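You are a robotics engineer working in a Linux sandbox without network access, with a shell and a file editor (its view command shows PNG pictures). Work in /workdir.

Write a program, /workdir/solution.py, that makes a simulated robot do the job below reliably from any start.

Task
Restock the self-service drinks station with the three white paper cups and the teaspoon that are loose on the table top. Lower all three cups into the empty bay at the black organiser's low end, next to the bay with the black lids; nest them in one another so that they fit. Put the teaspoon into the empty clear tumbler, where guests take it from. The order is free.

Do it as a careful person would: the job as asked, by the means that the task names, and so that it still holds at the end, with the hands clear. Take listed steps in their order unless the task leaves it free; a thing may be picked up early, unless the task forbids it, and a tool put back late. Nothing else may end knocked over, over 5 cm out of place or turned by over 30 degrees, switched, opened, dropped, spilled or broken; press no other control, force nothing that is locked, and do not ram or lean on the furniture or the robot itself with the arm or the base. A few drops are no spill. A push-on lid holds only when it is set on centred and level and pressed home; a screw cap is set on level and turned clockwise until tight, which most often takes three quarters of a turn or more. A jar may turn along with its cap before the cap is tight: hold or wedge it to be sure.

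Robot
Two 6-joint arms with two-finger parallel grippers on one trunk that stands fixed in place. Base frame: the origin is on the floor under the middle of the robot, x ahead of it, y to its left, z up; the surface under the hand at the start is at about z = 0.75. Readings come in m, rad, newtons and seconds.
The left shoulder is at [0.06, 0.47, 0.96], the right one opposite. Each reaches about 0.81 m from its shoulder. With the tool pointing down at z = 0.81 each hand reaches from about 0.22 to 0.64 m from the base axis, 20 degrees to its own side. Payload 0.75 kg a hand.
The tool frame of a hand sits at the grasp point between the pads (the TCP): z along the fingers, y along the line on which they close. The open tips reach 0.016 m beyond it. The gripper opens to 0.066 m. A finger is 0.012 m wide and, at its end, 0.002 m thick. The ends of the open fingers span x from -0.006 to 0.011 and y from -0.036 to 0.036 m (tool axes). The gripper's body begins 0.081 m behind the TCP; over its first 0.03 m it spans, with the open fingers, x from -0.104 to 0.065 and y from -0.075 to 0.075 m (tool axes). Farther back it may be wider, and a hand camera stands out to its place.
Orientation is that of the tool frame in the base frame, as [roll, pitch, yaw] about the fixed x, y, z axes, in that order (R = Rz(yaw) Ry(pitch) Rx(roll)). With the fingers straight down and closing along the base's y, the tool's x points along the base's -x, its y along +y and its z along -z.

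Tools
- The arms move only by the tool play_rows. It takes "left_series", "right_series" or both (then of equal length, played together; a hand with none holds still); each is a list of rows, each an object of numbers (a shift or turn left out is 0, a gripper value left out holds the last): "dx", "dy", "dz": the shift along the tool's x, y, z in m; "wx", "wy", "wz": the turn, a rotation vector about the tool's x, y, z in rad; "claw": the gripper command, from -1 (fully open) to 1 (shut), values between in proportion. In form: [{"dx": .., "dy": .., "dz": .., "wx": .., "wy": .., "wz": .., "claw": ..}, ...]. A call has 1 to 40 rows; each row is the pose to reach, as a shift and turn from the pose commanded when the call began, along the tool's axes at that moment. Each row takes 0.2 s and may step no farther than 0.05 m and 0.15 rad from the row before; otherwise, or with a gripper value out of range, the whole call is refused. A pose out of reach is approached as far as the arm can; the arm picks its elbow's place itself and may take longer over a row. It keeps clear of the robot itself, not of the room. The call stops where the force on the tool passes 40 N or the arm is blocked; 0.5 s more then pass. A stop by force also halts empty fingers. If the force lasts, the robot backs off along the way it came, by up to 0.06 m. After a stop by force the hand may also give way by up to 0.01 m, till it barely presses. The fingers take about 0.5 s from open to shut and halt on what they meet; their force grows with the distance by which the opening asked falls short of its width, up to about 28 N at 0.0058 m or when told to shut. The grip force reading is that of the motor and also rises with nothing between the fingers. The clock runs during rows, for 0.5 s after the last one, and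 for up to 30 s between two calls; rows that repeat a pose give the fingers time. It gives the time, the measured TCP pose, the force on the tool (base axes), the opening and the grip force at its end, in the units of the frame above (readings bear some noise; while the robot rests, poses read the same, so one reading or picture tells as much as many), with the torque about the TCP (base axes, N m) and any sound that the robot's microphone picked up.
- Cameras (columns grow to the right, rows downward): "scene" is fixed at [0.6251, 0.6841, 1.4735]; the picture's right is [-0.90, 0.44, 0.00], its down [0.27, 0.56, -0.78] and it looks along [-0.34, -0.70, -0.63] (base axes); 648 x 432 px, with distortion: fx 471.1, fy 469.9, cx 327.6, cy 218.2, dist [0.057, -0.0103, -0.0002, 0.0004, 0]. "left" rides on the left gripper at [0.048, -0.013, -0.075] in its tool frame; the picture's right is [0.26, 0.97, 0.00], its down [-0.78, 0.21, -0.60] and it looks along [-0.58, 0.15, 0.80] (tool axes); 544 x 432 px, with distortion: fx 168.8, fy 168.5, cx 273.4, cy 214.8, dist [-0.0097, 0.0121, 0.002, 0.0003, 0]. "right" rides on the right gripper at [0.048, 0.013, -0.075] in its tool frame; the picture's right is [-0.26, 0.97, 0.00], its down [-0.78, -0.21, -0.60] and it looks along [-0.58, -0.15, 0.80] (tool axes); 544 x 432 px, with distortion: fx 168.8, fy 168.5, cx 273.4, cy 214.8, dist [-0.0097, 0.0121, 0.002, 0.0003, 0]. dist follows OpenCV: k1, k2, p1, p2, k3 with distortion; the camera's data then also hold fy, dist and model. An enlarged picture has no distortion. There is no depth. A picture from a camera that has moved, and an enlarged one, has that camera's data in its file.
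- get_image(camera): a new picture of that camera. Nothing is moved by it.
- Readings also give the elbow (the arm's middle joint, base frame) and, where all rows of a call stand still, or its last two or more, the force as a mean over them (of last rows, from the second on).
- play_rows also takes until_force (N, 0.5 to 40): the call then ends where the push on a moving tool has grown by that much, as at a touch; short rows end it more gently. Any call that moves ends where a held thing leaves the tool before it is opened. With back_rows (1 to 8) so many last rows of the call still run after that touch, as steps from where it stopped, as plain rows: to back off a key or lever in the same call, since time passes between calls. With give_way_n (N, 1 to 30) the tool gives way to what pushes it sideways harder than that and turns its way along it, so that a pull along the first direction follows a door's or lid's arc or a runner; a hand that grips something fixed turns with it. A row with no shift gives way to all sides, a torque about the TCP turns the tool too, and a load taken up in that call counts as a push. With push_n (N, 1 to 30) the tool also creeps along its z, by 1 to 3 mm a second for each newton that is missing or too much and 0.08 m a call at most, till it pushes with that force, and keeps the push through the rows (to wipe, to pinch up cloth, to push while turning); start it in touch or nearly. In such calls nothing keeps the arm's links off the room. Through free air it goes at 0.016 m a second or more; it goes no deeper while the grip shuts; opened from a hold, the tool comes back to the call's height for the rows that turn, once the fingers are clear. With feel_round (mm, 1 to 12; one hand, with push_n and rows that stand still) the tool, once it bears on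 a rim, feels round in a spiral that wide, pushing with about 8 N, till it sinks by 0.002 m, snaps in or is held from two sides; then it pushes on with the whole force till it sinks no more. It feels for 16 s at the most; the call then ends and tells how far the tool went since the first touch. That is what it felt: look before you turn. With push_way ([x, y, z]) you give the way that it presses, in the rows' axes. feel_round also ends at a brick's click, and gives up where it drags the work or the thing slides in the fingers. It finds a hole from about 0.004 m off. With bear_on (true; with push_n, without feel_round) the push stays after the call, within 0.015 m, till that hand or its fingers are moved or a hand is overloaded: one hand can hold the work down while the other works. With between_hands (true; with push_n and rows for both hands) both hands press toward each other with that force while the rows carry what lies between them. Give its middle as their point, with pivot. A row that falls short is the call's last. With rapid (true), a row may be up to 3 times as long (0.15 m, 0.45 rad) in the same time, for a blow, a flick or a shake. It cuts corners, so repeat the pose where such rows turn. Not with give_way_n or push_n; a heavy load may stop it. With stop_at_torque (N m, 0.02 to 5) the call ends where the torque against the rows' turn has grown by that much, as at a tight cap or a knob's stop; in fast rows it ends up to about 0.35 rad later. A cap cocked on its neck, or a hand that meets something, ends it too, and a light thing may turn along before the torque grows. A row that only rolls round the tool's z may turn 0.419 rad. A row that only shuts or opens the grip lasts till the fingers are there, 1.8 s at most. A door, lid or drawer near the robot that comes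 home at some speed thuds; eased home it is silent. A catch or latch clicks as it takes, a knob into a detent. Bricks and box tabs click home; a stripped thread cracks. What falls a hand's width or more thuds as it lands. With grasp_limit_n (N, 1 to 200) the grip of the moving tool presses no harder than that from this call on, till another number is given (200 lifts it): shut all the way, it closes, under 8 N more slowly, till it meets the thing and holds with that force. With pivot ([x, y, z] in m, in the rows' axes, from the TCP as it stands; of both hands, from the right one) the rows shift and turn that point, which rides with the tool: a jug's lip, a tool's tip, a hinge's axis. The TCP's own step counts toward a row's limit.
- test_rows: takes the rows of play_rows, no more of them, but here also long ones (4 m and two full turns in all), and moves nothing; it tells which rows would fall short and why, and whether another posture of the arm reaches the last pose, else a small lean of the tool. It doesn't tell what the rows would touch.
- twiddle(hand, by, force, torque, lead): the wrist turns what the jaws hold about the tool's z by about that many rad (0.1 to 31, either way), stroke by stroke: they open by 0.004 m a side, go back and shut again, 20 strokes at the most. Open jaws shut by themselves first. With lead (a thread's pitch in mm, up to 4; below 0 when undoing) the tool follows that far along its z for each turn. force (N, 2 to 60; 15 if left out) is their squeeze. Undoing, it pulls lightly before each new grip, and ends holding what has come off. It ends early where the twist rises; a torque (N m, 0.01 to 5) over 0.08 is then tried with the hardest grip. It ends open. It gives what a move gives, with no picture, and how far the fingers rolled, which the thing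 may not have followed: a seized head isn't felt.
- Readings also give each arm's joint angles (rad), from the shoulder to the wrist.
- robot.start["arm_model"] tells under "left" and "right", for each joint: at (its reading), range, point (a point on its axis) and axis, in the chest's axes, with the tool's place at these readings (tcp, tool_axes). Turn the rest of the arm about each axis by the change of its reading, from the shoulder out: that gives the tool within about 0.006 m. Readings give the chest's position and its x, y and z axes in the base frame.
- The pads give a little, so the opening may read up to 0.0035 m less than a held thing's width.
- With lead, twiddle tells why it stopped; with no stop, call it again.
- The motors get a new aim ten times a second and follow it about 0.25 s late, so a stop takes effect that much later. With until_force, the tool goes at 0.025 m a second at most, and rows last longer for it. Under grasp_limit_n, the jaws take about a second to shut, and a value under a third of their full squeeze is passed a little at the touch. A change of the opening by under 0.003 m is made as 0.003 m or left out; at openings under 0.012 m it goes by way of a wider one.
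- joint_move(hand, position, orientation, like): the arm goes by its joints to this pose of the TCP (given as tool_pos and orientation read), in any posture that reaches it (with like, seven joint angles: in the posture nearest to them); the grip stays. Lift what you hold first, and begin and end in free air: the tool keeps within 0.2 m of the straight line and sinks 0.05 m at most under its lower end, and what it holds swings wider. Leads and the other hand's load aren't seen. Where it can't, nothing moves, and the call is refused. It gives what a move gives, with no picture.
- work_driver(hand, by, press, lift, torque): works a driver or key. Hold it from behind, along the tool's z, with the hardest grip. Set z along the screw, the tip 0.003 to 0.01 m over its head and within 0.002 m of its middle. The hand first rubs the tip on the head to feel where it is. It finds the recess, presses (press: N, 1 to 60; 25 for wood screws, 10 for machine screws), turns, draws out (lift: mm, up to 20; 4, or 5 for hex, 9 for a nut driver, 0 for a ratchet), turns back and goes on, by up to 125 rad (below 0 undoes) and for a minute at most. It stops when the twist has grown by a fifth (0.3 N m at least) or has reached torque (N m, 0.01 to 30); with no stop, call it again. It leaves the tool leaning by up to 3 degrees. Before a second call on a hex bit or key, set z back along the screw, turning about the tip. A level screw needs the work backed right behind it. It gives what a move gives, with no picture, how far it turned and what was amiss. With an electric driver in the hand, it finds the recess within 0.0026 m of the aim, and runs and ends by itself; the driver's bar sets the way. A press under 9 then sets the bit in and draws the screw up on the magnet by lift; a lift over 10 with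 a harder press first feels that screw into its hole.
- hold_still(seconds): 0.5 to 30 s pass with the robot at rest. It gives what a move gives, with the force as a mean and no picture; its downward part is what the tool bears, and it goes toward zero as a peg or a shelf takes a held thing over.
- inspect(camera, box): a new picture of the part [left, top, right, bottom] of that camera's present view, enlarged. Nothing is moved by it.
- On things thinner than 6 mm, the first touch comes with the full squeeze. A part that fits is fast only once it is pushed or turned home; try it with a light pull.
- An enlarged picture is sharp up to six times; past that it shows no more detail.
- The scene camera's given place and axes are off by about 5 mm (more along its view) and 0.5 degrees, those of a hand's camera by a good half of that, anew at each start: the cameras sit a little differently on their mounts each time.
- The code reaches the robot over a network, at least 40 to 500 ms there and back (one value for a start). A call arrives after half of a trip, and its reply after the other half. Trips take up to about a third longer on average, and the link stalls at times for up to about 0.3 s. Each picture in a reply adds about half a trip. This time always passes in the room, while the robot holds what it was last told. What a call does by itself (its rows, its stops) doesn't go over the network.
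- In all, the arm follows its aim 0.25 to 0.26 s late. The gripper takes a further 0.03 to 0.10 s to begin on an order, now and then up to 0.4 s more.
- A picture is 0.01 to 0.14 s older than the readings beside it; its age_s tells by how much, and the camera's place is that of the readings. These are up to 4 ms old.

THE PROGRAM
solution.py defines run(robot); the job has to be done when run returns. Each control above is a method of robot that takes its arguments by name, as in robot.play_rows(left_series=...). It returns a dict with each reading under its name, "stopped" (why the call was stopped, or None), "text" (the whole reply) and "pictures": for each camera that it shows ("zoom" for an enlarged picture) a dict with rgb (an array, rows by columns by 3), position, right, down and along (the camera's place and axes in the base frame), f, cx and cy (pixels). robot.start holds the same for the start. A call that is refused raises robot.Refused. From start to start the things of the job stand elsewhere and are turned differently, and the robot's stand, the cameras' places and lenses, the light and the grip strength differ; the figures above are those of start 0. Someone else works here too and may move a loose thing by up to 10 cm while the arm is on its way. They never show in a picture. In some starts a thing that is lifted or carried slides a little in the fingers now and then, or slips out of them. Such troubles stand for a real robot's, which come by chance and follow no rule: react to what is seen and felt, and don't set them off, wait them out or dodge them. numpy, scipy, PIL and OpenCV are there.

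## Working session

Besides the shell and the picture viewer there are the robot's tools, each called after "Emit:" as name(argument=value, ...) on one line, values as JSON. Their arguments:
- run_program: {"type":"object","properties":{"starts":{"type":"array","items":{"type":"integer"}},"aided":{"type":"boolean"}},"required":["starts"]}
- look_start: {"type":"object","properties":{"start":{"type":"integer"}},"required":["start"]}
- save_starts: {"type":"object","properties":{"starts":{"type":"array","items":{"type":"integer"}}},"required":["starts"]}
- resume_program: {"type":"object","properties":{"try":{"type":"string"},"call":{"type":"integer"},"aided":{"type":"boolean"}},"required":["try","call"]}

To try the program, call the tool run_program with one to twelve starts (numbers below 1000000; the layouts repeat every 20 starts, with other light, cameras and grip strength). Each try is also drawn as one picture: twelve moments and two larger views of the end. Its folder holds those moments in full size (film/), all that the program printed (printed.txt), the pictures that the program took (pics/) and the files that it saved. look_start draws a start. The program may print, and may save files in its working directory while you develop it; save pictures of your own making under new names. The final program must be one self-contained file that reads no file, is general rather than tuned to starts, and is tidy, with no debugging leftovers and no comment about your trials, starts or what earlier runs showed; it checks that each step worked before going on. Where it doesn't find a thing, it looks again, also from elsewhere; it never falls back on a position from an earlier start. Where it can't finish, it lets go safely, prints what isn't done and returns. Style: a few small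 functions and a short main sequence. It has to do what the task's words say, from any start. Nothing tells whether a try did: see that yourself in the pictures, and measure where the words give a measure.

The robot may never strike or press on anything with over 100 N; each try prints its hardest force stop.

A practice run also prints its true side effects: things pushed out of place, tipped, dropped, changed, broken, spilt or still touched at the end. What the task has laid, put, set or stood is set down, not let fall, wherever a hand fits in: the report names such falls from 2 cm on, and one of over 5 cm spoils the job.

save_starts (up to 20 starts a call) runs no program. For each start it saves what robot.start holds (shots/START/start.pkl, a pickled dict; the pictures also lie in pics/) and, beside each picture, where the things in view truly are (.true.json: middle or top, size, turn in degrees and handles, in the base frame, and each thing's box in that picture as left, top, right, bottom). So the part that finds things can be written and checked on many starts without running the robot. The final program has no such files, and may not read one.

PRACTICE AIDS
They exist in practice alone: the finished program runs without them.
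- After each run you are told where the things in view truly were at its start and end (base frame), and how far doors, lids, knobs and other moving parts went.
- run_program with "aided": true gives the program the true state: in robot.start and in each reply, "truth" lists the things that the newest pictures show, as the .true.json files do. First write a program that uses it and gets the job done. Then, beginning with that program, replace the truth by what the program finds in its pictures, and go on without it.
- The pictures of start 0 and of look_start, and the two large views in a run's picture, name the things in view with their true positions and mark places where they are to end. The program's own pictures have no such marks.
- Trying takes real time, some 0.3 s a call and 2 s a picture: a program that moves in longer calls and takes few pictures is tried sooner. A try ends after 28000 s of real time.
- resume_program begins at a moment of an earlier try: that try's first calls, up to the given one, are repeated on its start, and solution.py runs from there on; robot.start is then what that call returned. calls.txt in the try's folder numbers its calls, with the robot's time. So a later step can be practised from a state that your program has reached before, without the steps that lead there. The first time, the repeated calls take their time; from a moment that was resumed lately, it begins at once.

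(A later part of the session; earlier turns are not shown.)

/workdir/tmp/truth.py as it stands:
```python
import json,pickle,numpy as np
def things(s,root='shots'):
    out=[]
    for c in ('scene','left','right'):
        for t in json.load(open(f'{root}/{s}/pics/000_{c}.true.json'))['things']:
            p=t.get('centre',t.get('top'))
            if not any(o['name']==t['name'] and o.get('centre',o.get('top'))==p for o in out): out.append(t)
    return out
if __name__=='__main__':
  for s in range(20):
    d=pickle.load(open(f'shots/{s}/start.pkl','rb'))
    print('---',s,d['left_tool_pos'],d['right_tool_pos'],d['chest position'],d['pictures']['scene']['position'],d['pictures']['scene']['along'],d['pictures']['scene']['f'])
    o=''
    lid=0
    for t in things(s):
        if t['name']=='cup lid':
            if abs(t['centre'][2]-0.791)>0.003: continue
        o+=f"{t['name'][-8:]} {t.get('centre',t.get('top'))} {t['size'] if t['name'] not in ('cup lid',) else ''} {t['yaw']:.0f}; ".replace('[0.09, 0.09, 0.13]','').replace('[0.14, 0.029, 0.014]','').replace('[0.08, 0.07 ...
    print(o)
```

```bash
cd /workdir; sed -i "s/{t\['size'\] if/{t.get('size') if/; s/{t\['yaw'\]:.0f}/{t.get('yaw')}/" tmp/truth.py; python3 tmp/truth.py; cat shots/1/pics/000_scene.true.json
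```

```text
--- 0 [0.3016, 0.1856, 1.1232] [0.2832, -0.0635, 1.0702] [0.0001, 0.0, 0.9599] [0.6251 0.6841 1.4735] [-0.3409 -0.6999 -0.6277] 471.1
aper cup [0.451, 0.171, 0.815]  73.0; iser bay [0.596, 0.163, 0.753]  -90.0; aper cup [0.422, 0.314, 0.815]  23.0; aper cup [0.249, 0.207, 0.815]  -137.0; teaspoon [0.351, -0.042, 0.757]  176.0; tumbler [0.483, -0.198, 0.796]  140.0; cup lid [0.596, 0.037, 0.791]  120.0; 
--- 1 [0.4209, 0.361, 1.0718] [0.3959, -0.471, 1.0367] [0.0001, -0.0, 0.9599] [0.8936 0.0532 1.6999] [-0.545  -0.0876 -0.8338] 494.0
aper cup [0.442, 0.18, 0.815]  70.0; iser bay [0.596, 0.213, 0.753]  -90.0; aper cup [0.346, 0.365, 0.815]  86.0; aper cup [0.288, 0.235, 0.815]  160.0; teaspoon [0.267, -0.05, 0.757]  47.0; tumbler [0.593, -0.122, 0.796]  -69.0; stic bag [0.38, 0.547, 0.773] None None; den tray [0.378, 0.536, 0.758] [0.18, 0.28, 0.016] -89.0; 
--- 2 [0.4287, 0.3946, 1.0712] [0.2899, -0.0149, 1.0689] [0.0001, 0.0, 0.9603] [0.8512 0.239  1.6623] [-0.5192 -0.1917 -0.8329] 463.3
aper cup [0.394, 0.235, 0.815]  -88.0; iser bay [0.596, 0.213, 0.753]  -90.0; aper cup [0.417, 0.373, 0.815]  -113.0; aper cup [0.254, 0.25, 0.815]  -18.0; teaspoon [0.24, -0.011, 0.757]  -48.0; tumbler [0.504, -0.198, 0.796]  148.0; stic bag [0.38, 0.547, 0.773] None None; den tray [0.378, 0.536, 0.758] [0.18, 0.28, 0.016] -90.0; cup lid [0.596, 0.087, 0.791]  120.0; 
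--- 3 [0.4293, 0.356, 1.0718] [0.289, -0.023, 1.0698] [-0.0003, 0.0001, 0.9601] [0.8051 0.6518 1.4843] [-0.4702 -0.6262 -0.6219] 527.1
aper cup [0.393, 0.129, 0.815]  -76.0; iser bay [0.596, 0.163, 0.753]  -90.0; aper cup [0.412, 0.283, 0.815]  -168.0; aper cup [0.256, 0.26, 0.815]  50.0; teaspoon [0.285, -0.119, 0.757]  -125.0; tumbler [0.596, -0.137, 0.796]  47.0; stic bag [0.38, 0.497, 0.773] None None; den tray [0.378, 0.486, 0.758] [0.18, 0.28, 0.016] -89.0; cup lid [0.596, 0.037, 0.791]  120.0; 
--- 4 [0.2733, 0.2259, 1.165] [0.2814, -0.0693, 1.0707] [-0.0001, 0.0, 0.9599] [0.3836 0.6886 1.5422] [-0.0658 -0.7414 -0.6678] 462.1
aper cup [0.471, 0.154, 0.815]  -90.0; iser bay [0.596, 0.163, 0.753]  -90.0; aper cup [0.42, 0.28, 0.815]  -102.0; aper cup [0.247, 0.198, 0.815]  7.0; teaspoon [0.439, 0.039, 0.757]  41.0; tumbler [0.548, -0.242, 0.796]  -5.0; cup lid [0.596, 0.037, 0.791]  120.0; 
--- 5 [0.3328, 0.2541, 1.072] [0.2862, -0.0456, 1.0695] [0.0001, -0.0001, 0.9599] [0.8794 0.1316 1.6535] [-0.5572 -0.0855 -0.826 ] 466.5
aper cup [0.422, 0.145, 0.815]  128.0; iser bay [0.596, 0.163, 0.753]  -90.0; aper cup [0.415, 0.29, 0.815]  -118.0; aper cup [0.266, 0.21, 0.815]  -47.0; teaspoon [0.357, -0.043, 0.757]  114.0; tumbler [0.584, -0.105, 0.796]  154.0; stic bag [0.38, 0.497, 0.773] None None; den tray [0.378, 0.486, 0.758] [0.18, 0.28, 0.016] -90.0; cup lid [0.596, 0.037, 0.791]  120.0; 
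--- 6 [0.3522, 0.3714, 1.1421] [0.2868, -0.0437, 1.0705] [0.0001, 0.0001, 0.9599] [0.5372 0.6367 1.5858] [-0.1947 -0.6351 -0.7475] 470.2
aper cup [0.447, 0.216, 0.815]  161.0; iser bay [0.596, 0.213, 0.753]  -90.0; aper cup [0.4, 0.34, 0.815]  -90.0; aper cup [0.255, 0.25, 0.815]  -12.0; teaspoon [0.409, 0.068, 0.757]  -107.0; tumbler [0.471, -0.128, 0.796]  -84.0; stic bag [0.38, 0.547, 0.773] None None; den tray [0.378, 0.536, 0.758] [0.18, 0.28, 0.016] -90.0; cup lid [0.596, 0.087, 0.791]  120.0; 
--- 7 [0.3128, 0.2785, 1.1515] [0.3958, -0.4691, 1.0366] [-0.0001, -0.0001, 0.9599] [0.7979 0.4038 1.6168] [-0.4642 -0.367  -0.8061] 496.5
aper cup [0.46, 0.2, 0.815]  -99.0; iser bay [0.596, 0.213, 0.753]  -90.0; aper cup [0.418, 0.333, 0.815]  -63.0; aper cup [0.289, 0.234, 0.815]  -166.0; teaspoon [0.299, 0.142, 0.757]  -171.0; tumbler [0.565, -0.047, 0.796]  40.0; sponge [0.285, -0.77, 0.766] None None; 
--- 8 [0.3848, 0.399, 1.072] [0.3961, -0.471, 1.0365] [0.0, -0.0, 0.96] [0.7645 0.5986 1.4588] [-0.4456 -0.603  -0.6617] 462.8
aper cup [0.471, 0.207, 0.815]  179.0; iser bay [0.596, 0.213, 0.753]  -90.0; aper cup [0.424, 0.346, 0.815]  132.0; aper cup [0.247, 0.268, 0.815]  -111.0; teaspoon [0.25, 0.024, 0.757]  38.0; tumbler [0.588, -0.065, 0.796]  -64.0; stic bag [0.38, 0.547, 0.773] None None; den tray [0.378, 0.536, 0.758] [0.18, 0.28, 0.016] -89.0; 
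--- 9 [0.3218, 0.2675, 1.0719] [0.2813, -0.0696, 1.0706] [0.0, 0.0, 0.96] [ 0.8921 -0.7284  1.7337] [-0.3815  0.6212 -0.6846] 577.2
aper cup [0.44, 0.167, 0.815]  -169.0; iser bay [0.596, 0.163, 0.753]  -90.0; aper cup [0.424, 0.306, 0.815]  56.0; aper cup [0.276, 0.214, 0.815]  179.0; teaspoon [0.277, -0.134, 0.757]  -113.0; tumbler [0.596, -0.151, 0.796]  -166.0; stic bag [0.38, 0.497, 0.773] None None; den tray [0.378, 0.486, 0.758] [0.18, 0.28, 0.016] -90.0; cup lid [0.596, 0.037, 0.791]  120.0; 
--- 10 [0.3002, 0.1887, 1.1243] [0.2863, -0.048, 1.0696] [0.0001, -0.0001, 0.9602] [0.5413 0.7782 1.482 ] [-0.2394 -0.7616 -0.6022] 538.5
aper cup [0.442, 0.165, 0.815]  71.0; iser bay [0.596, 0.163, 0.753]  -90.0; aper cup [0.372, 0.288, 0.815]  -171.0; aper cup [0.243, 0.209, 0.815]  -95.0; teaspoon [0.357, -0.146, 0.757]  -20.0; tumbler [0.599, -0.147, 0.796]  -20.0; cup lid [0.596, 0.037, 0.791]  120.0; 
--- 11 [0.3391, 0.2455, 1.072] [0.2881, -0.035, 1.0693] [0.0001, -0.0002, 0.96] [ 0.7888 -0.3714  1.5574] [-0.4508  0.4461 -0.7731] 455.0
aper cup [0.452, 0.123, 0.815]  128.0; iser bay [0.596, 0.163, 0.753]  -90.0; aper cup [0.396, 0.271, 0.815]  172.0; aper cup [0.257, 0.218, 0.815]  153.0; teaspoon [0.391, -0.103, 0.757]  -176.0; tumbler [0.524, -0.186, 0.796]  73.0; stic bag [0.38, 0.497, 0.773] None None; den tray [0.378, 0.486, 0.758] [0.18, 0.28, 0.016] -90.0; cup lid [0.596, 0.037, 0.791]  120.0; 
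--- 12 [0.3368, 0.2487, 1.095] [0.3962, -0.4695, 1.0364] [0.0001, 0.0, 0.96] [0.8942 0.0426 1.6493] [-0.578  -0.0995 -0.8099] 489.6
aper cup [0.441, 0.156, 0.815]  180.0; iser bay [0.596, 0.163, 0.753]  -90.0; aper cup [0.404, 0.322, 0.815]  -82.0; aper cup [0.233, 0.273, 0.815]  93.0; teaspoon [0.242, 0.059, 0.757]  79.0; tumbler [0.55, -0.207, 0.796]  14.0; stic bag [0.38, 0.497, 0.773] None None; den tray [0.378, 0.486, 0.758] [0.18, 0.28, 0.016] -89.0; 
--- 13 [0.4042, 0.3922, 1.0723] [0.29, -0.0158, 1.0695] [0.0002, 0.0002, 0.9601] [ 0.8573 -0.0758  1.6215] [-0.5737  0.1627 -0.8028] 463.8
aper cup [0.449, 0.175, 0.815]  -43.0; iser bay [0.596, 0.213, 0.753]  -90.0; aper cup [0.416, 0.331, 0.815]  -163.0; aper cup [0.264, 0.25, 0.815]  13.0; teaspoon [0.312, -0.105, 0.757]  -143.0; tumbler [0.503, -0.15, 0.796]  154.0; stic bag [0.38, 0.547, 0.773] None None; den tray [0.378, 0.536, 0.758] [0.18, 0.28, 0.016] -89.0; cup lid [0.596, 0.087, 0.791]  120.0; 
--- 14 [0.2976, 0.1918, 1.1393] [0.2832, -0.0619, 1.0703] [0.0001, 0.0, 0.96] [0.8265 0.6489 1.4156] [-0.5124 -0.6496 -0.5617] 495.7
aper cup [0.407, 0.131, 0.815]  -15.0; iser bay [0.596, 0.163, 0.753]  -90.0; aper cup [0.341, 0.307, 0.815]  -55.0; aper cup [0.275, 0.157, 0.815]  8.0; teaspoon [0.232, 0.023, 0.757]  -70.0; tumbler [0.55, -0.223, 0.796]  33.0; cup lid [0.596, 0.037, 0.791]  120.0; 
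--- 15 [0.3783, 0.3382, 1.0977] [0.29, -0.0053, 1.0695] [-0.0002, 0.0001, 0.96] [0.6367 0.8015 1.881 ] [-0.2435 -0.5968 -0.7646] 577.2
aper cup [0.455, 0.195, 0.815]  99.0; iser bay [0.596, 0.213, 0.753]  -90.0; aper cup [0.412, 0.357, 0.815]  6.0; aper cup [0.275, 0.312, 0.815]  -79.0; teaspoon [0.448, 0.02, 0.757]  -149.0; tumbler [0.469, -0.147, 0.796]  -105.0; stic bag [0.38, 0.547, 0.773] None None; den tray [0.378, 0.536, 0.758] [0.18, 0.28, 0.016] -89.0; cup lid [0.596, 0.087, 0.791]  120.0; 
--- 16 [0.3238, 0.2657, 1.0718] [0.2835, -0.0624, 1.0702] [-0.0001, -0.0002, 0.96] [0.8407 0.3547 1.6127] [-0.4966 -0.342  -0.7978] 527.4
aper cup [0.443, 0.154, 0.815]  75.0; iser bay [0.596, 0.163, 0.753]  -90.0; aper cup [0.403, 0.302, 0.815]  -164.0; aper cup [0.282, 0.286, 0.815]  175.0; teaspoon [0.345, -0.111, 0.757]  -132.0; tumbler [0.596, -0.093, 0.796]  92.0; stic bag [0.38, 0.497, 0.773] None None; den tray [0.378, 0.486, 0.758] [0.18, 0.28, 0.016] -89.0; cup lid [0.596, 0.037, 0.791]  120.0; 
--- 17 [0.3268, 0.3529, 1.0721] [0.2896, -0.0202, 1.0692] [0.0001, -0.0002, 0.96] [0.8162 0.0178 1.6594] [-0.5468  0.0746 -0.834 ] 505.5
aper cup [0.453, 0.201, 0.815]  -27.0; iser bay [0.596, 0.213, 0.753]  -90.0; aper cup [0.4, 0.355, 0.815]  -4.0; aper cup [0.288, 0.287, 0.815]  -100.0; teaspoon [0.322, -0.028, 0.757]  -171.0; tumbler [0.508, -0.102, 0.796]  167.0; stic bag [0.38, 0.547, 0.773] None None; den tray [0.378, 0.536, 0.758] [0.18, 0.28, 0.016] -89.0; cup lid [0.596, 0.087, 0.791]  120.0; 
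--- 18 [0.2695, 0.2299, 1.1516] [0.2878, -0.0343, 1.0704] [0.0001, 0.0002, 0.9601] [0.6834 0.4791 1.6021] [-0.4197 -0.4883 -0.7651] 416.2
aper cup [0.421, 0.133, 0.815]  -84.0; iser bay [0.596, 0.163, 0.753]  -90.0; aper cup [0.408, 0.284, 0.815]  64.0; aper cup [0.25, 0.268, 0.815]  130.0; teaspoon [0.411, 0.014, 0.757]  -15.0; tumbler [0.473, -0.25, 0.796]  -9.0; cup lid [0.596, 0.037, 0.791]  120.0; 
--- 19 [0.3457, 0.2355, 1.0712] [0.2888, -0.0274, 1.07] [0.0001, 0.0002, 0.9599] [0.902  0.5931 1.9486] [-0.39   -0.4393 -0.8093] 577.2
aper cup [0.415, 0.141, 0.815]  166.0; iser bay [0.596, 0.163, 0.753]  -90.0; aper cup [0.421, 0.297, 0.815]  -130.0; aper cup [0.274, 0.197, 0.815]  -116.0; teaspoon [0.291, 0.023, 0.757]  -88.0; tumbler [0.615, -0.141, 0.796]  2.0; stic bag [0.38, 0.497, 0.773] None None; den tray [0.378, 0.486, 0.758] [0.18, 0.28, 0.016] -90.0; cup lid [0.596, 0.037, 0.791]  120.0; 
{"time_s": 0.0, "things": [{"name": "paper cup", "centre": [0.442, 0.18, 0.815], "size": [0.09, 0.09, 0.13], "yaw": 70.0, "tilt": 0, "foot_top_z": [0.75, 0.88], "box": [413, 246, 462, 308]}, {"name": "front left organiser bay", "top": [0.596, 0.213, 0.753], "size": [0.136, 0.104], "yaw": -90.0}, {"name": "paper cup", "centre": [0.346, 0.365, 0.815], "size": [0.09, 0.09, 0.13], "yaw": 86.0, "tilt": 0, "foot_top_z": [0.75, 0.88], "box": [502, 217, 563, 279]}, {"name": "paper cup", "centre": [0.288, 0.235, 0.815], "size": [0.09, 0.09, 0.13], "yaw": 160.0, "tilt": 0, "foot_top_z": [0.75, 0.88], "box": [442, 185, 491, 247]}, {"name": "teaspoon", "centre": [0.267, -0.05, 0.757], "size": [0.14, 0.029, 0.014], "yaw": 47.0, "tilt": 0, "foot_top_z": [0.75, 0.764], "handles": [[0.254, -0.064, 0.757]], "box": [311, 192, 351, 231]}, {"name": "tumbler", "centre": [0.593, -0.122, 0.796],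 "size": [0.08, 0.078, 0.092], "yaw": -69.0, "tilt": 0, "foot_top_z": [0.75, 0.842], "box": [240, 306, 286, 362]}, {"name": "cup lid", "centre": [0.515, -0.625, 0.758], "size": [0.095, 0.095, 0.017], "yaw": 10.0, "tilt": 0, "foot_top_z": [0.75, 0.767], "box": [18, 254, 67, 295]}, {"name": "cup lid", "centre": [0.44, 0.559, 0.785], "size": [0.095, 0.095, 0.017], "yaw": -48.0, "tilt": 0, "foot_top_z": [0.776, 0.793], "box": [602, 294, 657, 343]}, {"name": "cup lid", "centre": [0.44, 0.559, 0.779], "size": [0.095, 0.095, 0.017], "yaw": -115.0, "tilt": 0, "foot_top_z": [0.77, 0.787], "box": [600, 300, 647, 343]}, {"name": "cup lid", "centre": [0.313, 0.531, 0.779], "size": [0.095, 0.095, 0.017], "yaw": -115.0, "tilt": 0, "foot_top_z": [0.77, 0.787], "box": [578, 239, 628, 280]}, {"name": "plastic bag", "centre": [0.38, 0.547, 0.773], "corners": [[0.532, 0.503, 0.775], [0.506, 0.642, 0.776], [0.222, 0.59, 0.77], [0.249, 0.45, 0.769]], "top_z": 0.795, "box": [560, 228, 657, 362]}, {"name": "cup lid", "centre": [0.44, 0.559, 0.773], "size": [0.095, 0.095, 0.017], "yaw": 177.0, "tilt": 0, "foot_top_z": [0.764, 0.781], "box": [599, 304, 644, 344]}, {"name": "cup lid", "centre": [0.313, 0.531, 0.773], "size": [0.095, 0.095, 0.017], "yaw": 178.0, "tilt": 0, "foot_top_z": [0.764, 0.781], "box": [576, 244, 620, 282]}, {"name": "cup lid", "centre": [0.44, 0.559, 0.767], "size": [0.095, 0.095, 0.017], "yaw": 110.0, "tilt": 0, "foot_top_z": [0.758, 0.775], "box": [598, 305, 645, 346]}, {"name": "cup lid", "centre": [0.313, 0.531, 0.767], "size": [0.095, 0.095, 0.017], "yaw": 110.0, "tilt": 0, "foot_top_z": [0.758, 0.775], "box": [575, 250, 619, 283]}, {"name": "wooden tray", "centre": [0.378, 0.536, 0.758], "size": [0.18, 0.28, 0.016], "yaw": -89.0, "tilt": 0, "foot_top_z": [0.75, 0.766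], "box": [559, 229, 657, 362]}]}
```

```bash
cd /workdir; cat > solution.py <<'E'
import pickle, numpy as np, cv2
def run(robot):
    print(robot.start.keys())
    print(robot.start.get('truth'))
    out=[]
    for cam,box in [('scene',[20,240,290,420]),('scene',[255,235,445,425]),('scene',[190,175,340,275]),('left',[200,40,340,240]),('left',[140,150,340,320]),('right',[220,100,330,250])]:
        r=robot.inspect(camera=cam,box=box)
        print(r.keys(), r['text'])
        p=r['pictures']['zoom']
        print({k:(v.shape if k=='rgb' else v) for k,v in p.items()})
    r=robot.get_image(camera='left')
    print(r.keys(), r['text'])
    r=robot.play_rows(left_series=[{'dz':0.02},{'dz':0.04}])
    print(r.keys(), r['text'], r['pictures'].keys())
    r=robot.test_rows(left_series=[{'dx':-0.3,'dy':-0.02,'dz':0.04}])
    print(r.keys(), r['text'])
    r=robot.hold_still(seconds=0.5)
    print(r.keys(), r['text'])
    print([m for m in dir(robot) if not m.startswith('_')])
E
```

```text
(no output)
```

Emit:
run_program(starts=[0], aided=true)

```text
start 0: the program ran to its end; ended at 4 s after 10 calls; force stops 0; side effects: none; picture: runs/002_start0/film.png
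truly, at the start (base frame, m): paper cup middle [0.451, 0.171, 0.815], turned 73.0 degrees; front left organiser bay top [0.596, 0.163, 0.753], turned -90.0 degrees; paper cup middle [0.422, 0.314, 0.815], turned 23.0 degrees; paper cup middle [0.249, 0.207, 0.815], turned -137.0 degrees; teaspoon middle [0.351, -0.042, 0.757], turned 176.0 degrees; tumbler middle [0.483, -0.198, 0.796], turned 140.0 degrees; cup lid middle [0.596, 0.037, 0.791], turned 120.0 degrees; cup lid middle [0.596, 0.037, 0.785], turned 30.0 degrees; cup lid middle [0.596, 0.037, 0.779], turned -60.0 degrees; cup lid middle [0.313, 0.481, 0.779], turned -115.0 degrees
truly, at the end (base frame, m): paper cup middle [0.451, 0.171, 0.815], turned 73.0 degrees; front left organiser bay top [0.596, 0.163, 0.753], turned -90.0 degrees; paper cup middle [0.422, 0.314, 0.815], turned 23.0 degrees; paper cup middle [0.249, 0.207, 0.815], turned -137.0 degrees; teaspoon middle [0.351, -0.042, 0.757], turned 176.0 degrees; tumbler middle [0.483, -0.198, 0.796], turned 140.0 degrees; cup lid middle [0.313, 0.481, 0.779], turned -115.0 degrees; cup lid middle [0.313, 0.481, 0.773], turned 178.0 degrees; cup lid middle [0.313, 0.481, 0.767], turned 110.0 degrees; cup lid middle [0.596, 0.037, 0.791], turned 120.0 degrees; cup lid middle [0.596, 0.037, 0.785], turned 30.0 degrees; cup lid middle [0.596, 0.037, 0.779], turned -60.0 degrees; plastic bag middle [0.38, 0.497, 0.773]; cup lid middle [0.596, 0.037, 0.773], turned -150.0 degrees; wooden tray middle [0.378, 0.486, 0.758], turned -90.0 degrees; cup lid middle [0.596, 0.037, 0.767], turned 120.0 degrees
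rasp_force', 'left_joint angles', 'left_elbow', 'right_tool_pos', 'right_orientation', 'right_ft_force', 'right_torque', 'right_width', 'right_grasp_force', 'right_joint angles', 'right_elbow', "left joints allow a turn about the tool's z of", 'chest position', 'chest axes', 'truth', 'pictures']) t: 2.6
left_tool_pos: [0.3033, 0.1839, 1.0776]
left_orientation: [3.119, -0.021, -3.142]
left_ft_force: [12.5, -13.5, 7.3]
left_torque: [0.23, 0.14, -0.03]
left_width: 0.0659
left_grasp_force: 0.1
left_joint angles: [0.866, 0.077, 0.0, 1.417, 0.002, 1.677, 0.864]
left_elbow: [0.113, 0.4069, 1.255]
right_tool_pos: [0.2833, -0.0633, 1.0699]
right_orientation: [-3.13, -0.005, 3.14]
right_ft_force: [3.6, 6.8, 4.8]
right_torque: [-0.32, 0.14, -0.02]
right_width: 0.0659
right_grasp_force: 0.0
right_joint angles: [1.07, 0.401, 0.0, 0.979, 0.0, 1.775, 1.07]
right_elbow: [0.1429, -0.3191, 1.2128]
left joints allow a turn about the tool's z of: [3.84, -2.094]
chest position: [0.0001, 0.0, 0.9599]
chest axes: [[1.0, 0.0, 0.0], [0.0, 1.0, 0.0], [0.0, 0.0, 1.0]] dict_keys([])
dict_keys(['stopped', 'text', 'left hand would fall short', 'truth', 'pictures']) left hand would fall short: row 1 (row 1: the arm is stretched; short by 0.107 m and 0.0 rad; no clear posture reaches the last pose from here)
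dict_keys(['stopped', 'text', 't', 'left_tool_pos', 'left_orientation', 'left_ft_force', 'left_mean force', 'left_torque', 'left_width', 'left_grasp_force', 'left_joint angles', 'left_elbow', 'right_tool_pos', 'right_orientation', 'right_ft_force', 'right_mean force', 'right_torque', 'right_width', 'right_grasp_force', 'right_joint angles', 'right_elbow', 'chest position', 'chest axes', 'truth', 'pictures']) t: 3.9
left_tool_pos: [0.3029, 0.1842, 1.0771]
left_orientation: [3.121, -0.019, 3.141]
left_ft_force: [11.7, -12.6, 8.0]
left_mean force: [12.09, -13.45, 7.52]
left_torque: [0.27, 0.2, -0.02]
left_width: 0.0659
left_grasp_force: 0.2
left_joint angles: [0.866, 0.075, 0.0, 1.422, 0.002, 1.674, 0.864]
left_elbow: [0.113, 0.4079, 1.255]
right_tool_pos: [0.2833, -0.0633, 1.0698]
right_orientation: [-3.13, -0.005, 3.14]
right_ft_force: [3.2, 5.2, 4.7]
right_mean force: [3.4, 6.16, 4.29]
right_torque: [-0.28, 0.11, 0.03]
right_width: 0.0659
right_grasp_force: 0.0
right_joint angles: [1.07, 0.401, 0.0, 0.979, 0.0, 1.775, 1.07]
right_elbow: [0.1429, -0.3191, 1.2128]
chest position: [0.0001, 0.0, 0.9599]
chest axes: [[1.0, 0.0, 0.0], [0.0, 1.0, 0.0], [0.0, 0.0, 1.0]]
['Refused', 'start']
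```

```bash
cd /workdir; ls -R runs/002_start0; cat runs/002_start0/calls.txt; cut -c1-900 runs/002_start0/printed.txt | head -60
```

```text
runs/002_start0:
calls.txt
film
film.png
pics
printed.txt
solution.py

runs/002_start0/film:
00_0s.png
01_0s.png
02_0s.png
03_0s.png
04_0s.png
05_0s.png
06_4s.png
07_4s.png
08_4s.png
09_4s.png
10_4s.png
11_4s.png

runs/002_start0/pics:
000_left.json
000_left.png
000_right.json
000_right.png
000_scene.json
000_scene.png
001_zoom.json
001_zoom.png
002_zoom.json
002_zoom.png
003_zoom.json
003_zoom.png
004_zoom.json
004_zoom.png
005_zoom.json
005_zoom.png
006_zoom.json
006_zoom.png
007_left.json
007_left.png
1 0.1 s inspect
2 0.4 s inspect
3 0.6 s inspect
4 0.8 s inspect
5 1.0 s inspect
6 1.2 s inspect
7 1.5 s get_image
8 2.6 s play_rows
9 2.8 s test_rows
10 3.9 s hold_still
dict_keys(['stopped', 'text', 't', 'left_tool_pos', 'left_orientation', 'left_ft_force', 'left_torque', 'left_width', 'left_grasp_force', 'left_joint angles', 'left_elbow', 'right_tool_pos', 'right_orientation', 'right_ft_force', 'right_torque', 'right_width', 'right_grasp_force', 'right_joint angles', 'right_elbow', 'chest position', 'chest axes', 'truth', 'pictures', 'arm_model'])
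[{'name': 'paper cup', 'centre': [0.451, 0.171, 0.815], 'size': [0.09, 0.09, 0.13], 'yaw': 73.0, 'tilt': 0, 'foot_top_z': [0.75, 0.88]}, {'name': 'front left organiser bay', 'top': [0.596, 0.163, 0.753], 'size': [0.136, 0.104], 'yaw': -90.0}, {'name': 'paper cup', 'centre': [0.422, 0.314, 0.815], 'size': [0.09, 0.09, 0.13], 'yaw': 23.0, 'tilt': 0, 'foot_top_z': [0.75, 0.88]}, {'name': 'paper cup', 'centre': [0.249, 0.207, 0.815], 'size': [0.09, 0.09, 0.13], 'yaw': -137.0, 'tilt': 0, 'foot_top_z': [0.75, 0.88]}, {'name': 'teaspoon', 'centre': [0.351, -0.042, 0.757], 'size': [0.14, 0.029, 0.014], 'yaw': 176.0, 'tilt': 0, 'foot_top_z': [0.75, 0.764], 'handles': [[0.37, -0.043, 0.757]]}, {'name': 'tumbler', 'centre': [0.483, -0.198, 0.796], 'size': [0.08, 0.078, 0.092], 'yaw': 140.0, 'tilt': 0, 'foot_top_z': [0.75, 0.842]}, {'name': 'cup lid', 'centre': [0.596, 0.037, 0.791], 'size': [0.095,
dict_keys(['stopped', 'text', '2.44 times; it has an f, cx and cy of its own', 'truth', 'pictures']) 2.44 times; it has an f, cx and cy of its own
{'position': array([0.6251, 0.6841, 1.4735]), 'right': array([-0.899 ,  0.4379,  0.    ]), 'down': array([ 0.2748,  0.5643, -0.7785]), 'along': array([-0.3409, -0.6999, -0.6277]), 'f': 1149.2, 'cx': 736.9, 'cy': -52.5, 'age_s': 0.031, 'rgb': (436, 648, 3)}
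dict_keys(['stopped', 'text', '2.32 times; it has an f, cx and cy of its own', 'truth', 'pictures']) 2.32 times; it has an f, cx and cy of its own
{'position': array([0.6251, 0.6841, 1.4735]), 'right': array([-0.899 ,  0.4379,  0.    ]), 'down': array([ 0.2748,  0.5643, -0.7785]), 'along': array([-0.3409, -0.6999, -0.6277]), 'f': 1091.0, 'cx': 272.4, 'cy': -39.0, 'age_s': 0.027, 'rgb': (436, 648, 3)}
dict_keys(['stopped', 'text', '4.34 times; it has an f, cx and cy of its own', 'truth', 'pictures']) 4.34 times; it has an f, cx and cy of its own
{'position': array([0.6251, 0.6841, 1.4735]), 'right': array([-0.899 ,  0.4379,  0.    ]), 'down': array([ 0.2748,  0.5643, -0.7785]), 'along': array([-0.3409, -0.6999, -0.6277]), 'f': 2043.0, 'cx': 594.1, 'cy': 188.5, 'age_s': 0.037, 'rgb': (436, 648, 3)}
dict_keys(['stopped', 'text', '2.17 times; it has an f, cx and cy of its own', 'truth', 'pictures']) 2.17 times; it has an f, cx and cy of its own
{'position': array([0.2533, 0.1724, 1.1989]), 'right': array([-0.2553,  0.9668,  0.01  ]), 'down': array([0.781 , 0.2001, 0.5916]), 'along': array([ 0.57  ,  0.1588, -0.8062]), 'f': 366.0, 'cx': 279.3, 'cy': 380.5, 'age_s': 0.032, 'rgb': (435, 544, 3)}
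dict_keys(['stopped', 'text', '2.55 times; it has an f, cx and cy of its own', 'truth', 'pictures']) 2.55 times; it has an f, cx and cy of its own
{'position': array([0.2533, 0.1724, 1.199 ]), 'right': array([-0.2553,  0.9668,  0.0099]), 'down': array([0.781 , 0.2001, 0.5916]), 'along': array([ 0.57  ,  0.1588, -0.8062]), 'f': 430.9, 'cx': 357.4, 'cy': 166.7, 'age_s': 0.042, 'rgb': (435, 544, 3)}
dict_keys(['stopped', 'text', '2.88 times; it has an f, cx and cy of its own', 'truth', 'pictures']) 2.88 times; it has an f, cx and cy of its own
{'position': array([ 0.2342, -0.0495,  1.1452]), 'right': array([ 0.2568,  0.9664, -0.0123]), 'down': array([ 0.7791, -0.1994,  0.5943]), 'along': array([ 0.5719, -0.1622, -0.8042]), 'f': 486.6, 'cx': 267.3, 'cy': 333.4, 'age_s': 0.049, 'rgb': (435, 544, 3)}
dict_keys(['stopped', 'text', 'taken', 'truth', 'pictures']) taken
dict_keys(['stopped', 'text', 't', 'left_tool_pos', 'left_orientation', 'left_ft_force', 'left_torque', 'left_width', 'left_grasp_force', 'left_joint angles', 'left_elbow', 'right_tool_pos', 'right_orientation', 'right_ft_force', 'right_torque', 'right_width', 'right_grasp_force', 'right_joint angles', 'right_elbow', "left joints allow a turn about the tool's z of", 'chest position', 'chest axes', 'truth', 'pictures']) t: 2.6
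left_tool_pos: [0.3033, 0.1839, 1.0776]
left_orientation: [3.119, -0.021, -3.142]
left_ft_force: [12.5, -13.5, 7.3]
left_torque: [0.23, 0.14, -0.03]
left_width: 0.0659
left_grasp_force: 0.1
left_joint angles: [0.866, 0.077, 0.0, 1.417, 0.002, 1.677, 0.864]
left_elbow: [0.113, 0.4069, 1.255]
right_tool_pos: [0.2833, -0.0633, 1.0699]
right_orientation: [-3.13, -0.005, 3.14]
right_ft_force: [3.6, 6.8, 4.8]
right_torque: [-0.32, 0.14, -0.02]
right_width: 0.0659
right_grasp_force: 0.0
right_joint angles: [1.07, 0.401, 0.0, 0.979, 0.0, 1.775, 1.07]
right_elbow: [0.1429, -0.3191, 1.2128]
left joints allow a turn about the tool's z of: [3.84, -2.094]
chest position: [0.0001, 0.0, 0.9599]
chest axes: [[1.0, 0.0, 0.0], [0.0, 1.0, 0.0], [0.0, 0.0, 1.0]] dict_keys([])
dict_keys(['stopped', 'text', 'left hand would fall short', 'truth', 'pictures']) left hand would fall short: row 1 (row 1: the arm is stretched; short by 0.107 m and 0.0 rad; no clear posture reaches the last pose from here)
dict_keys(['stopped', 'text', 't', 'left_tool_pos', 'left_orientation', 'left_ft_force', 'left_mean force', 'left_torque', 'left_width', 'left_grasp_force', 'left_joint angles', 'left_elbow', 'right_tool_pos', 'right_orientation', 'right_ft_force', 'right_mean force', 'right_torque', 'right_width', 'right_grasp_force', 'right_joint angles', 'right_elbow', 'chest position', 'chest axes', 'truth', 'pictures']) t: 3.9
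left_tool_pos: [0.3029, 0.1842, 1.0771]
left_orientation: [3.121, -0.019, 3.141]
left_ft_force: [11.7, -12.6, 8.0]
left_mean force: [12.09, -13.45, 7.52]
left_torque: [0.27, 0.2, -0.02]
left_width: 0.0659
left_grasp_force: 0.2
left_joint angles: [0.866, 0.075, 0.0, 1.422, 0.002, 1.674, 0.864]
left_elbow: [0.113, 0.4079, 1.255]
right_tool_pos: [0.2833, -0.0633, 1.0698]
right_orientation: [-3.13, -0.005, 3.14]
right_ft_force: [3.2, 5.2, 4.7]
right_mean force: [3.4, 6.16, 4.29]
right_torque: [-0.28, 0.11, 0.03]
right_width: 0.0659
right_grasp_force: 0.0
right_joint angles: [1.07, 0.401, 0.0, 0.979, 0.0, 1.775, 1.07]
right_elbow: [0.1429, -0.3191, 1.2128]
chest position: [0.0001, 0.0, 0.9599]
chest axes: [[1.0, 0.0, 0.0], [0.0, 1.0, 0.0], [0.0, 0.0, 1.0]]
['Refused', 'start']
```

View /workdir/runs/002_start0/film.png

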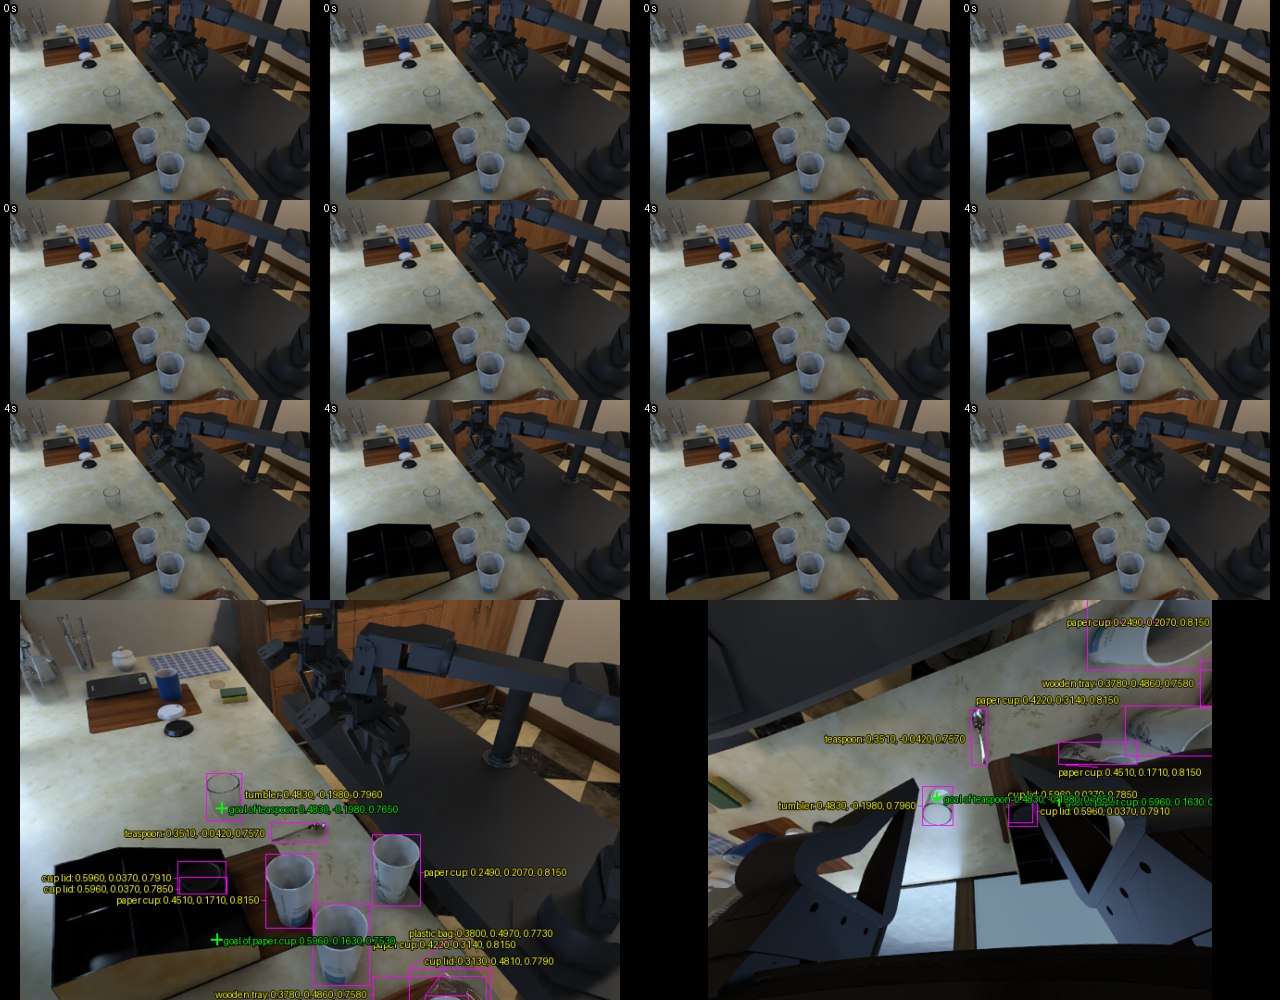

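```bash
cd /workdir; python3 -c "
import cv2, numpy as np
ims=[cv2.imread(f'runs/002_start0/pics/00{i}_zoom.png') for i in range(1,7)]
ims[0]=(255*(ims[0]/255)**0.45).astype(np.uint8)
ims=[cv2.copyMakeBorder(i,0,436-i.shape[0],0,648-i.shape[1],0) for i in ims]
cv2.imwrite('tmp/a.png',np.vstack([np.hstack(ims[:3]),np.hstack(ims[3:])]))
"
```

```text
(no output)
```

View /workdir/tmp/a.png

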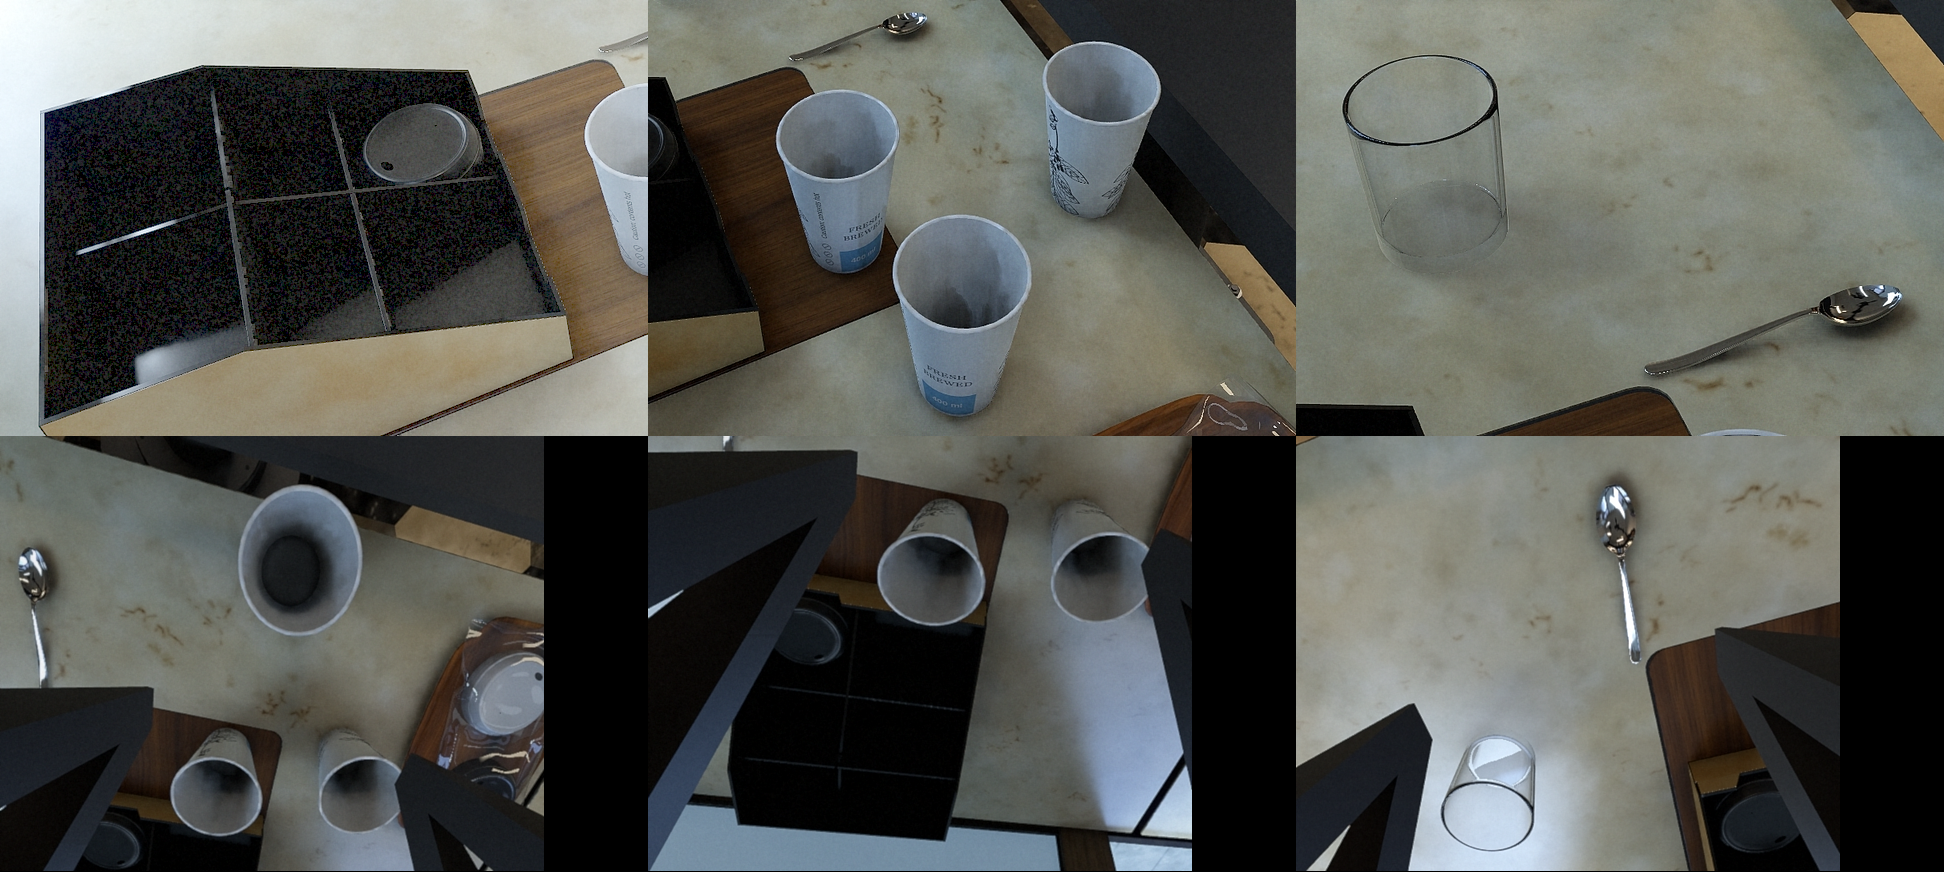

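```bash
cd /workdir; cat > tmp/geo.py <<'E'
import json,pickle,numpy as np,cv2
from scipy.spatial.transform import Rotation as Ro
from scipy.optimize import least_squares
np.set_printoptions(precision=4,suppress=True,linewidth=160)
class Cam:
    def __init__(s,p):
        s.p=np.array(p['position'],float); R=np.array([p['right'],p['down'],p['along']],float).T
        u,_,vt=np.linalg.svd(R); s.R=u@vt
        s.f=p['f']; s.fy=p.get('fy',p['f']); s.cx=p['cx']; s.cy=p['cy']; s.d=np.array(p.get('dist',[0]*5),float); s.rgb=p.get('rgb')
    def moved(s,x):
        import copy; c=copy.copy(s); c.R=Ro.from_rotvec(x[:3]).as_matrix()@s.R; c.p=s.p+x[3:6]; return c
    def proj(s,P):
        q=(np.asarray(P,float)-s.p)@s.R; x=q[...,0]/q[...,2]; y=q[...,1]/q[...,2]
        k1,k2,p1,p2,k3=s.d; r=x*x+y*y; g=1+k1*r+k2*r*r+k3*r**3
        return np.stack([s.f*(x*g+2*p1*x*y+p2*(r+2*x*x))+s.cx, s.fy*(y*g+p1*(r+2*y*y)+2*p2*x*y)+s.cy],-1)
    def ray(s,uv):
        K=np.array([[s.f,0,s.cx],[0,s.fy,s.cy],[0,0,1]])
        n=cv2.undistortPoints(np.asarray(uv,float).reshape(-1,1,2),K,s.d).reshape(-1,2)
        return np.c_[n,np.ones(len(n))]@s.R.T
    def hit(s,uv,z):
        d=s.ray(uv); return s.p+d*((z-s.p[2])/d[:,2])[:,None]
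def load(path):
    p=json.load(open(path+'.json')); p['rgb']=cv2.imread(path+'.png')[...,::-1].copy(); return p
def circ(c,r,z,n=90):
    a=np.linspace(0,2*np.pi,n,endpoint=False); return np.c_[c[0]+r*np.cos(a),c[1]+r*np.sin(a),np.full(n,z)]
E
cat > tmp/e1.py <<'E'
from geo import *
for s in range(20):
  d=pickle.load(open(f'../shots/{s}/start.pkl','rb'))
  for cn in ('scene','left'):
    cam=Cam(d['pictures'][cn]); T=[t for t in json.load(open(f'../shots/{s}/pics/000_{cn}.true.json'))['things'] if 'box' in t and t['name'] in('paper cup','tumbler')]
    def res(x):
        c=cam.moved(x); o=[]
        for t in T:
            P=np.r_[circ(t['centre'],.045,.88),circ(t['centre'],.03,.75)] if t['name']=='paper cup' else np.r_[circ(t['centre'],.0395,.842),circ(t['centre'],.036,.75)]
            uv=c.proj(P); o+=list(np.r_[uv.min(0),uv.max(0)]-t['box'])
        return np.r_[o,x[3:]/0.01,x[:3]/0.1]
    r=least_squares(res,np.zeros(6),loss='soft_l1')
    print(s,cn,len(T),np.degrees(r.x[:3]).round(1),(r.x[3:]*1000).round(1),np.abs(res(np.zeros(6))).max().round(1),np.abs(r.fun).max().round(1))
E
cd tmp; python3 e1.py
```

```text
0 scene 4 [0.4 0.  0.7] [ 3.  -3.7  6.8] 6.5 0.9
0 left 3 [ 0.6  4.3 -2.2] [12.5  9.4  1.2] 11.1 1.8
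1 scene 4 [-0.5 -0.8  0. ] [-3.6  1.8  2.8] 5.6 1.2
1 left 4 [1.8 4.3 2.7] [ 20.4  -2.7 127.8] 306.6 57.0
2 scene 4 [ 0.2 -0.2  0. ] [ 0.4  2.9 12.6] 4.6 1.3
2 left 3 [ 5.6 47.5 16.6] [259.4   8.2  -4.1] 1238.2 79.2
3 scene 4 [ 0.5 -0.   0.1] [ 0.6 -2.7  2.1] 5.0 2.2
3 left 4 [5.2 3.4 1. ] [  5.6 -17.3 159. ] 699.7 94.5
4 scene 4 [-0.2 -0.5  0.1] [-2.   4.2  6.1] 3.8 0.9
4 left 4 [ 4.1 -4.6 -0.1] [ 5.2 -6.2 -8.8] 36.1 10.3
5 scene 4 [-0.2 -0.5 -0.1] [-2.  -3.4 -8.4] 6.0 1.1
5 left 3 [-1.9 -0.6  1.9] [-0.2 -3.2  1. ] 11.7 0.7
6 scene 4 [ 0.3 -0.2  0.1] [0.3 0.8 0.3] 4.4 1.0
6 left 4 [-1.7  0.3 -3. ] [-5.  31.2 22. ] 50.3 16.3
7 scene 4 [ 0.4  0.1 -0.2] [-2.9 -5.2 -0.2] 4.2 1.3
7 left 4 [2.2 0.4 1.9] [3.4 2.4 1.8] 22.6 19.7
8 scene 4 [ 0.2 -0.5  0. ] [-0.3  2.4  5.5] 6.1 4.0
8 left 4 [3.  1.  2.1] [-38.5   1.6  86.6] 352.1 45.9
9 scene 4 [-0.3 -0.3  0.1] [-2.   3.3  1.1] 3.4 0.8
9 left 4 [-3.6 -1.8  2.2] [-4.5 15.3 -4.6] 44.5 28.4
10 scene 4 [ 0.4 -0.6 -0.5] [-4.3  0.1 11.1] 3.8 1.1
10 left 4 [-1.3 -2.9  2.5] [-4.8 -1.2  3.7] 37.4 22.3
11 scene 4 [-0.4 -0.7 -0.2] [-1.6  5.8  2.3] 4.6 0.9
11 left 4 [-3.   0.3  2.3] [-5.1 20.4 10.5] 29.3 24.5
12 scene 4 [ 0.1 -0.2  0. ] [ 3.6 -0.1  0.7] 3.8 0.9
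12 left 4 [-6.7  0.8 -2.7] [-3.1 36.3 13.1] 68.7 32.9
13 scene 4 [ 0.3 -0.1  0.1] [3.  5.8 0.5] 6.7 0.8
13 left 4 [-3.4  7.1 -1.9] [  2.3  89.7 160.9] 424.9 71.5
14 scene 4 [-0.2  0.2  0.4] [ 1.8 -6.3  4. ] 7.6 0.7
14 left 4 [-0.5  1.5 -1.3] [0.9 3.7 1.5] 16.7 23.8
15 scene 4 [-0.3 -0.2 -0. ] [ 1.3 -3.4  7.5] 5.9 0.9
15 left 4 [-5.   1.1 -2.5] [16.2 58.9 53.5] 133.4 78.3
16 scene 4 [-0.2 -0.9  0.2] [-0.6 -4.3  6.9] 9.7 6.9
16 left 3 [-1.9  0.4 -0. ] [0.2 3.  2.8] 11.2 5.5
17 scene 4 [-0.2 -0.5  0.1] [-0.9  2.   4.3] 3.6 1.0
17 left 4 [-6.6 -1.6  2.7] [-5.  40.2 -0.6] 40.1 35.6
18 scene 4 [ 0.3 -0.4 -0.2] [ 0.5 -2.5  1. ] 4.6 1.0
18 left 4 [ 1.1  0.5 -0. ] [9.6 9.3 8.3] 18.4 15.1
19 scene 4 [-0.  -0.4 -0.5] [-1.3 -4.  -0.3] 2.8 1.0
19 left 4 [-0.   1.4 -1.4] [6.3 6.3 2.2] 42.4 36.8
```

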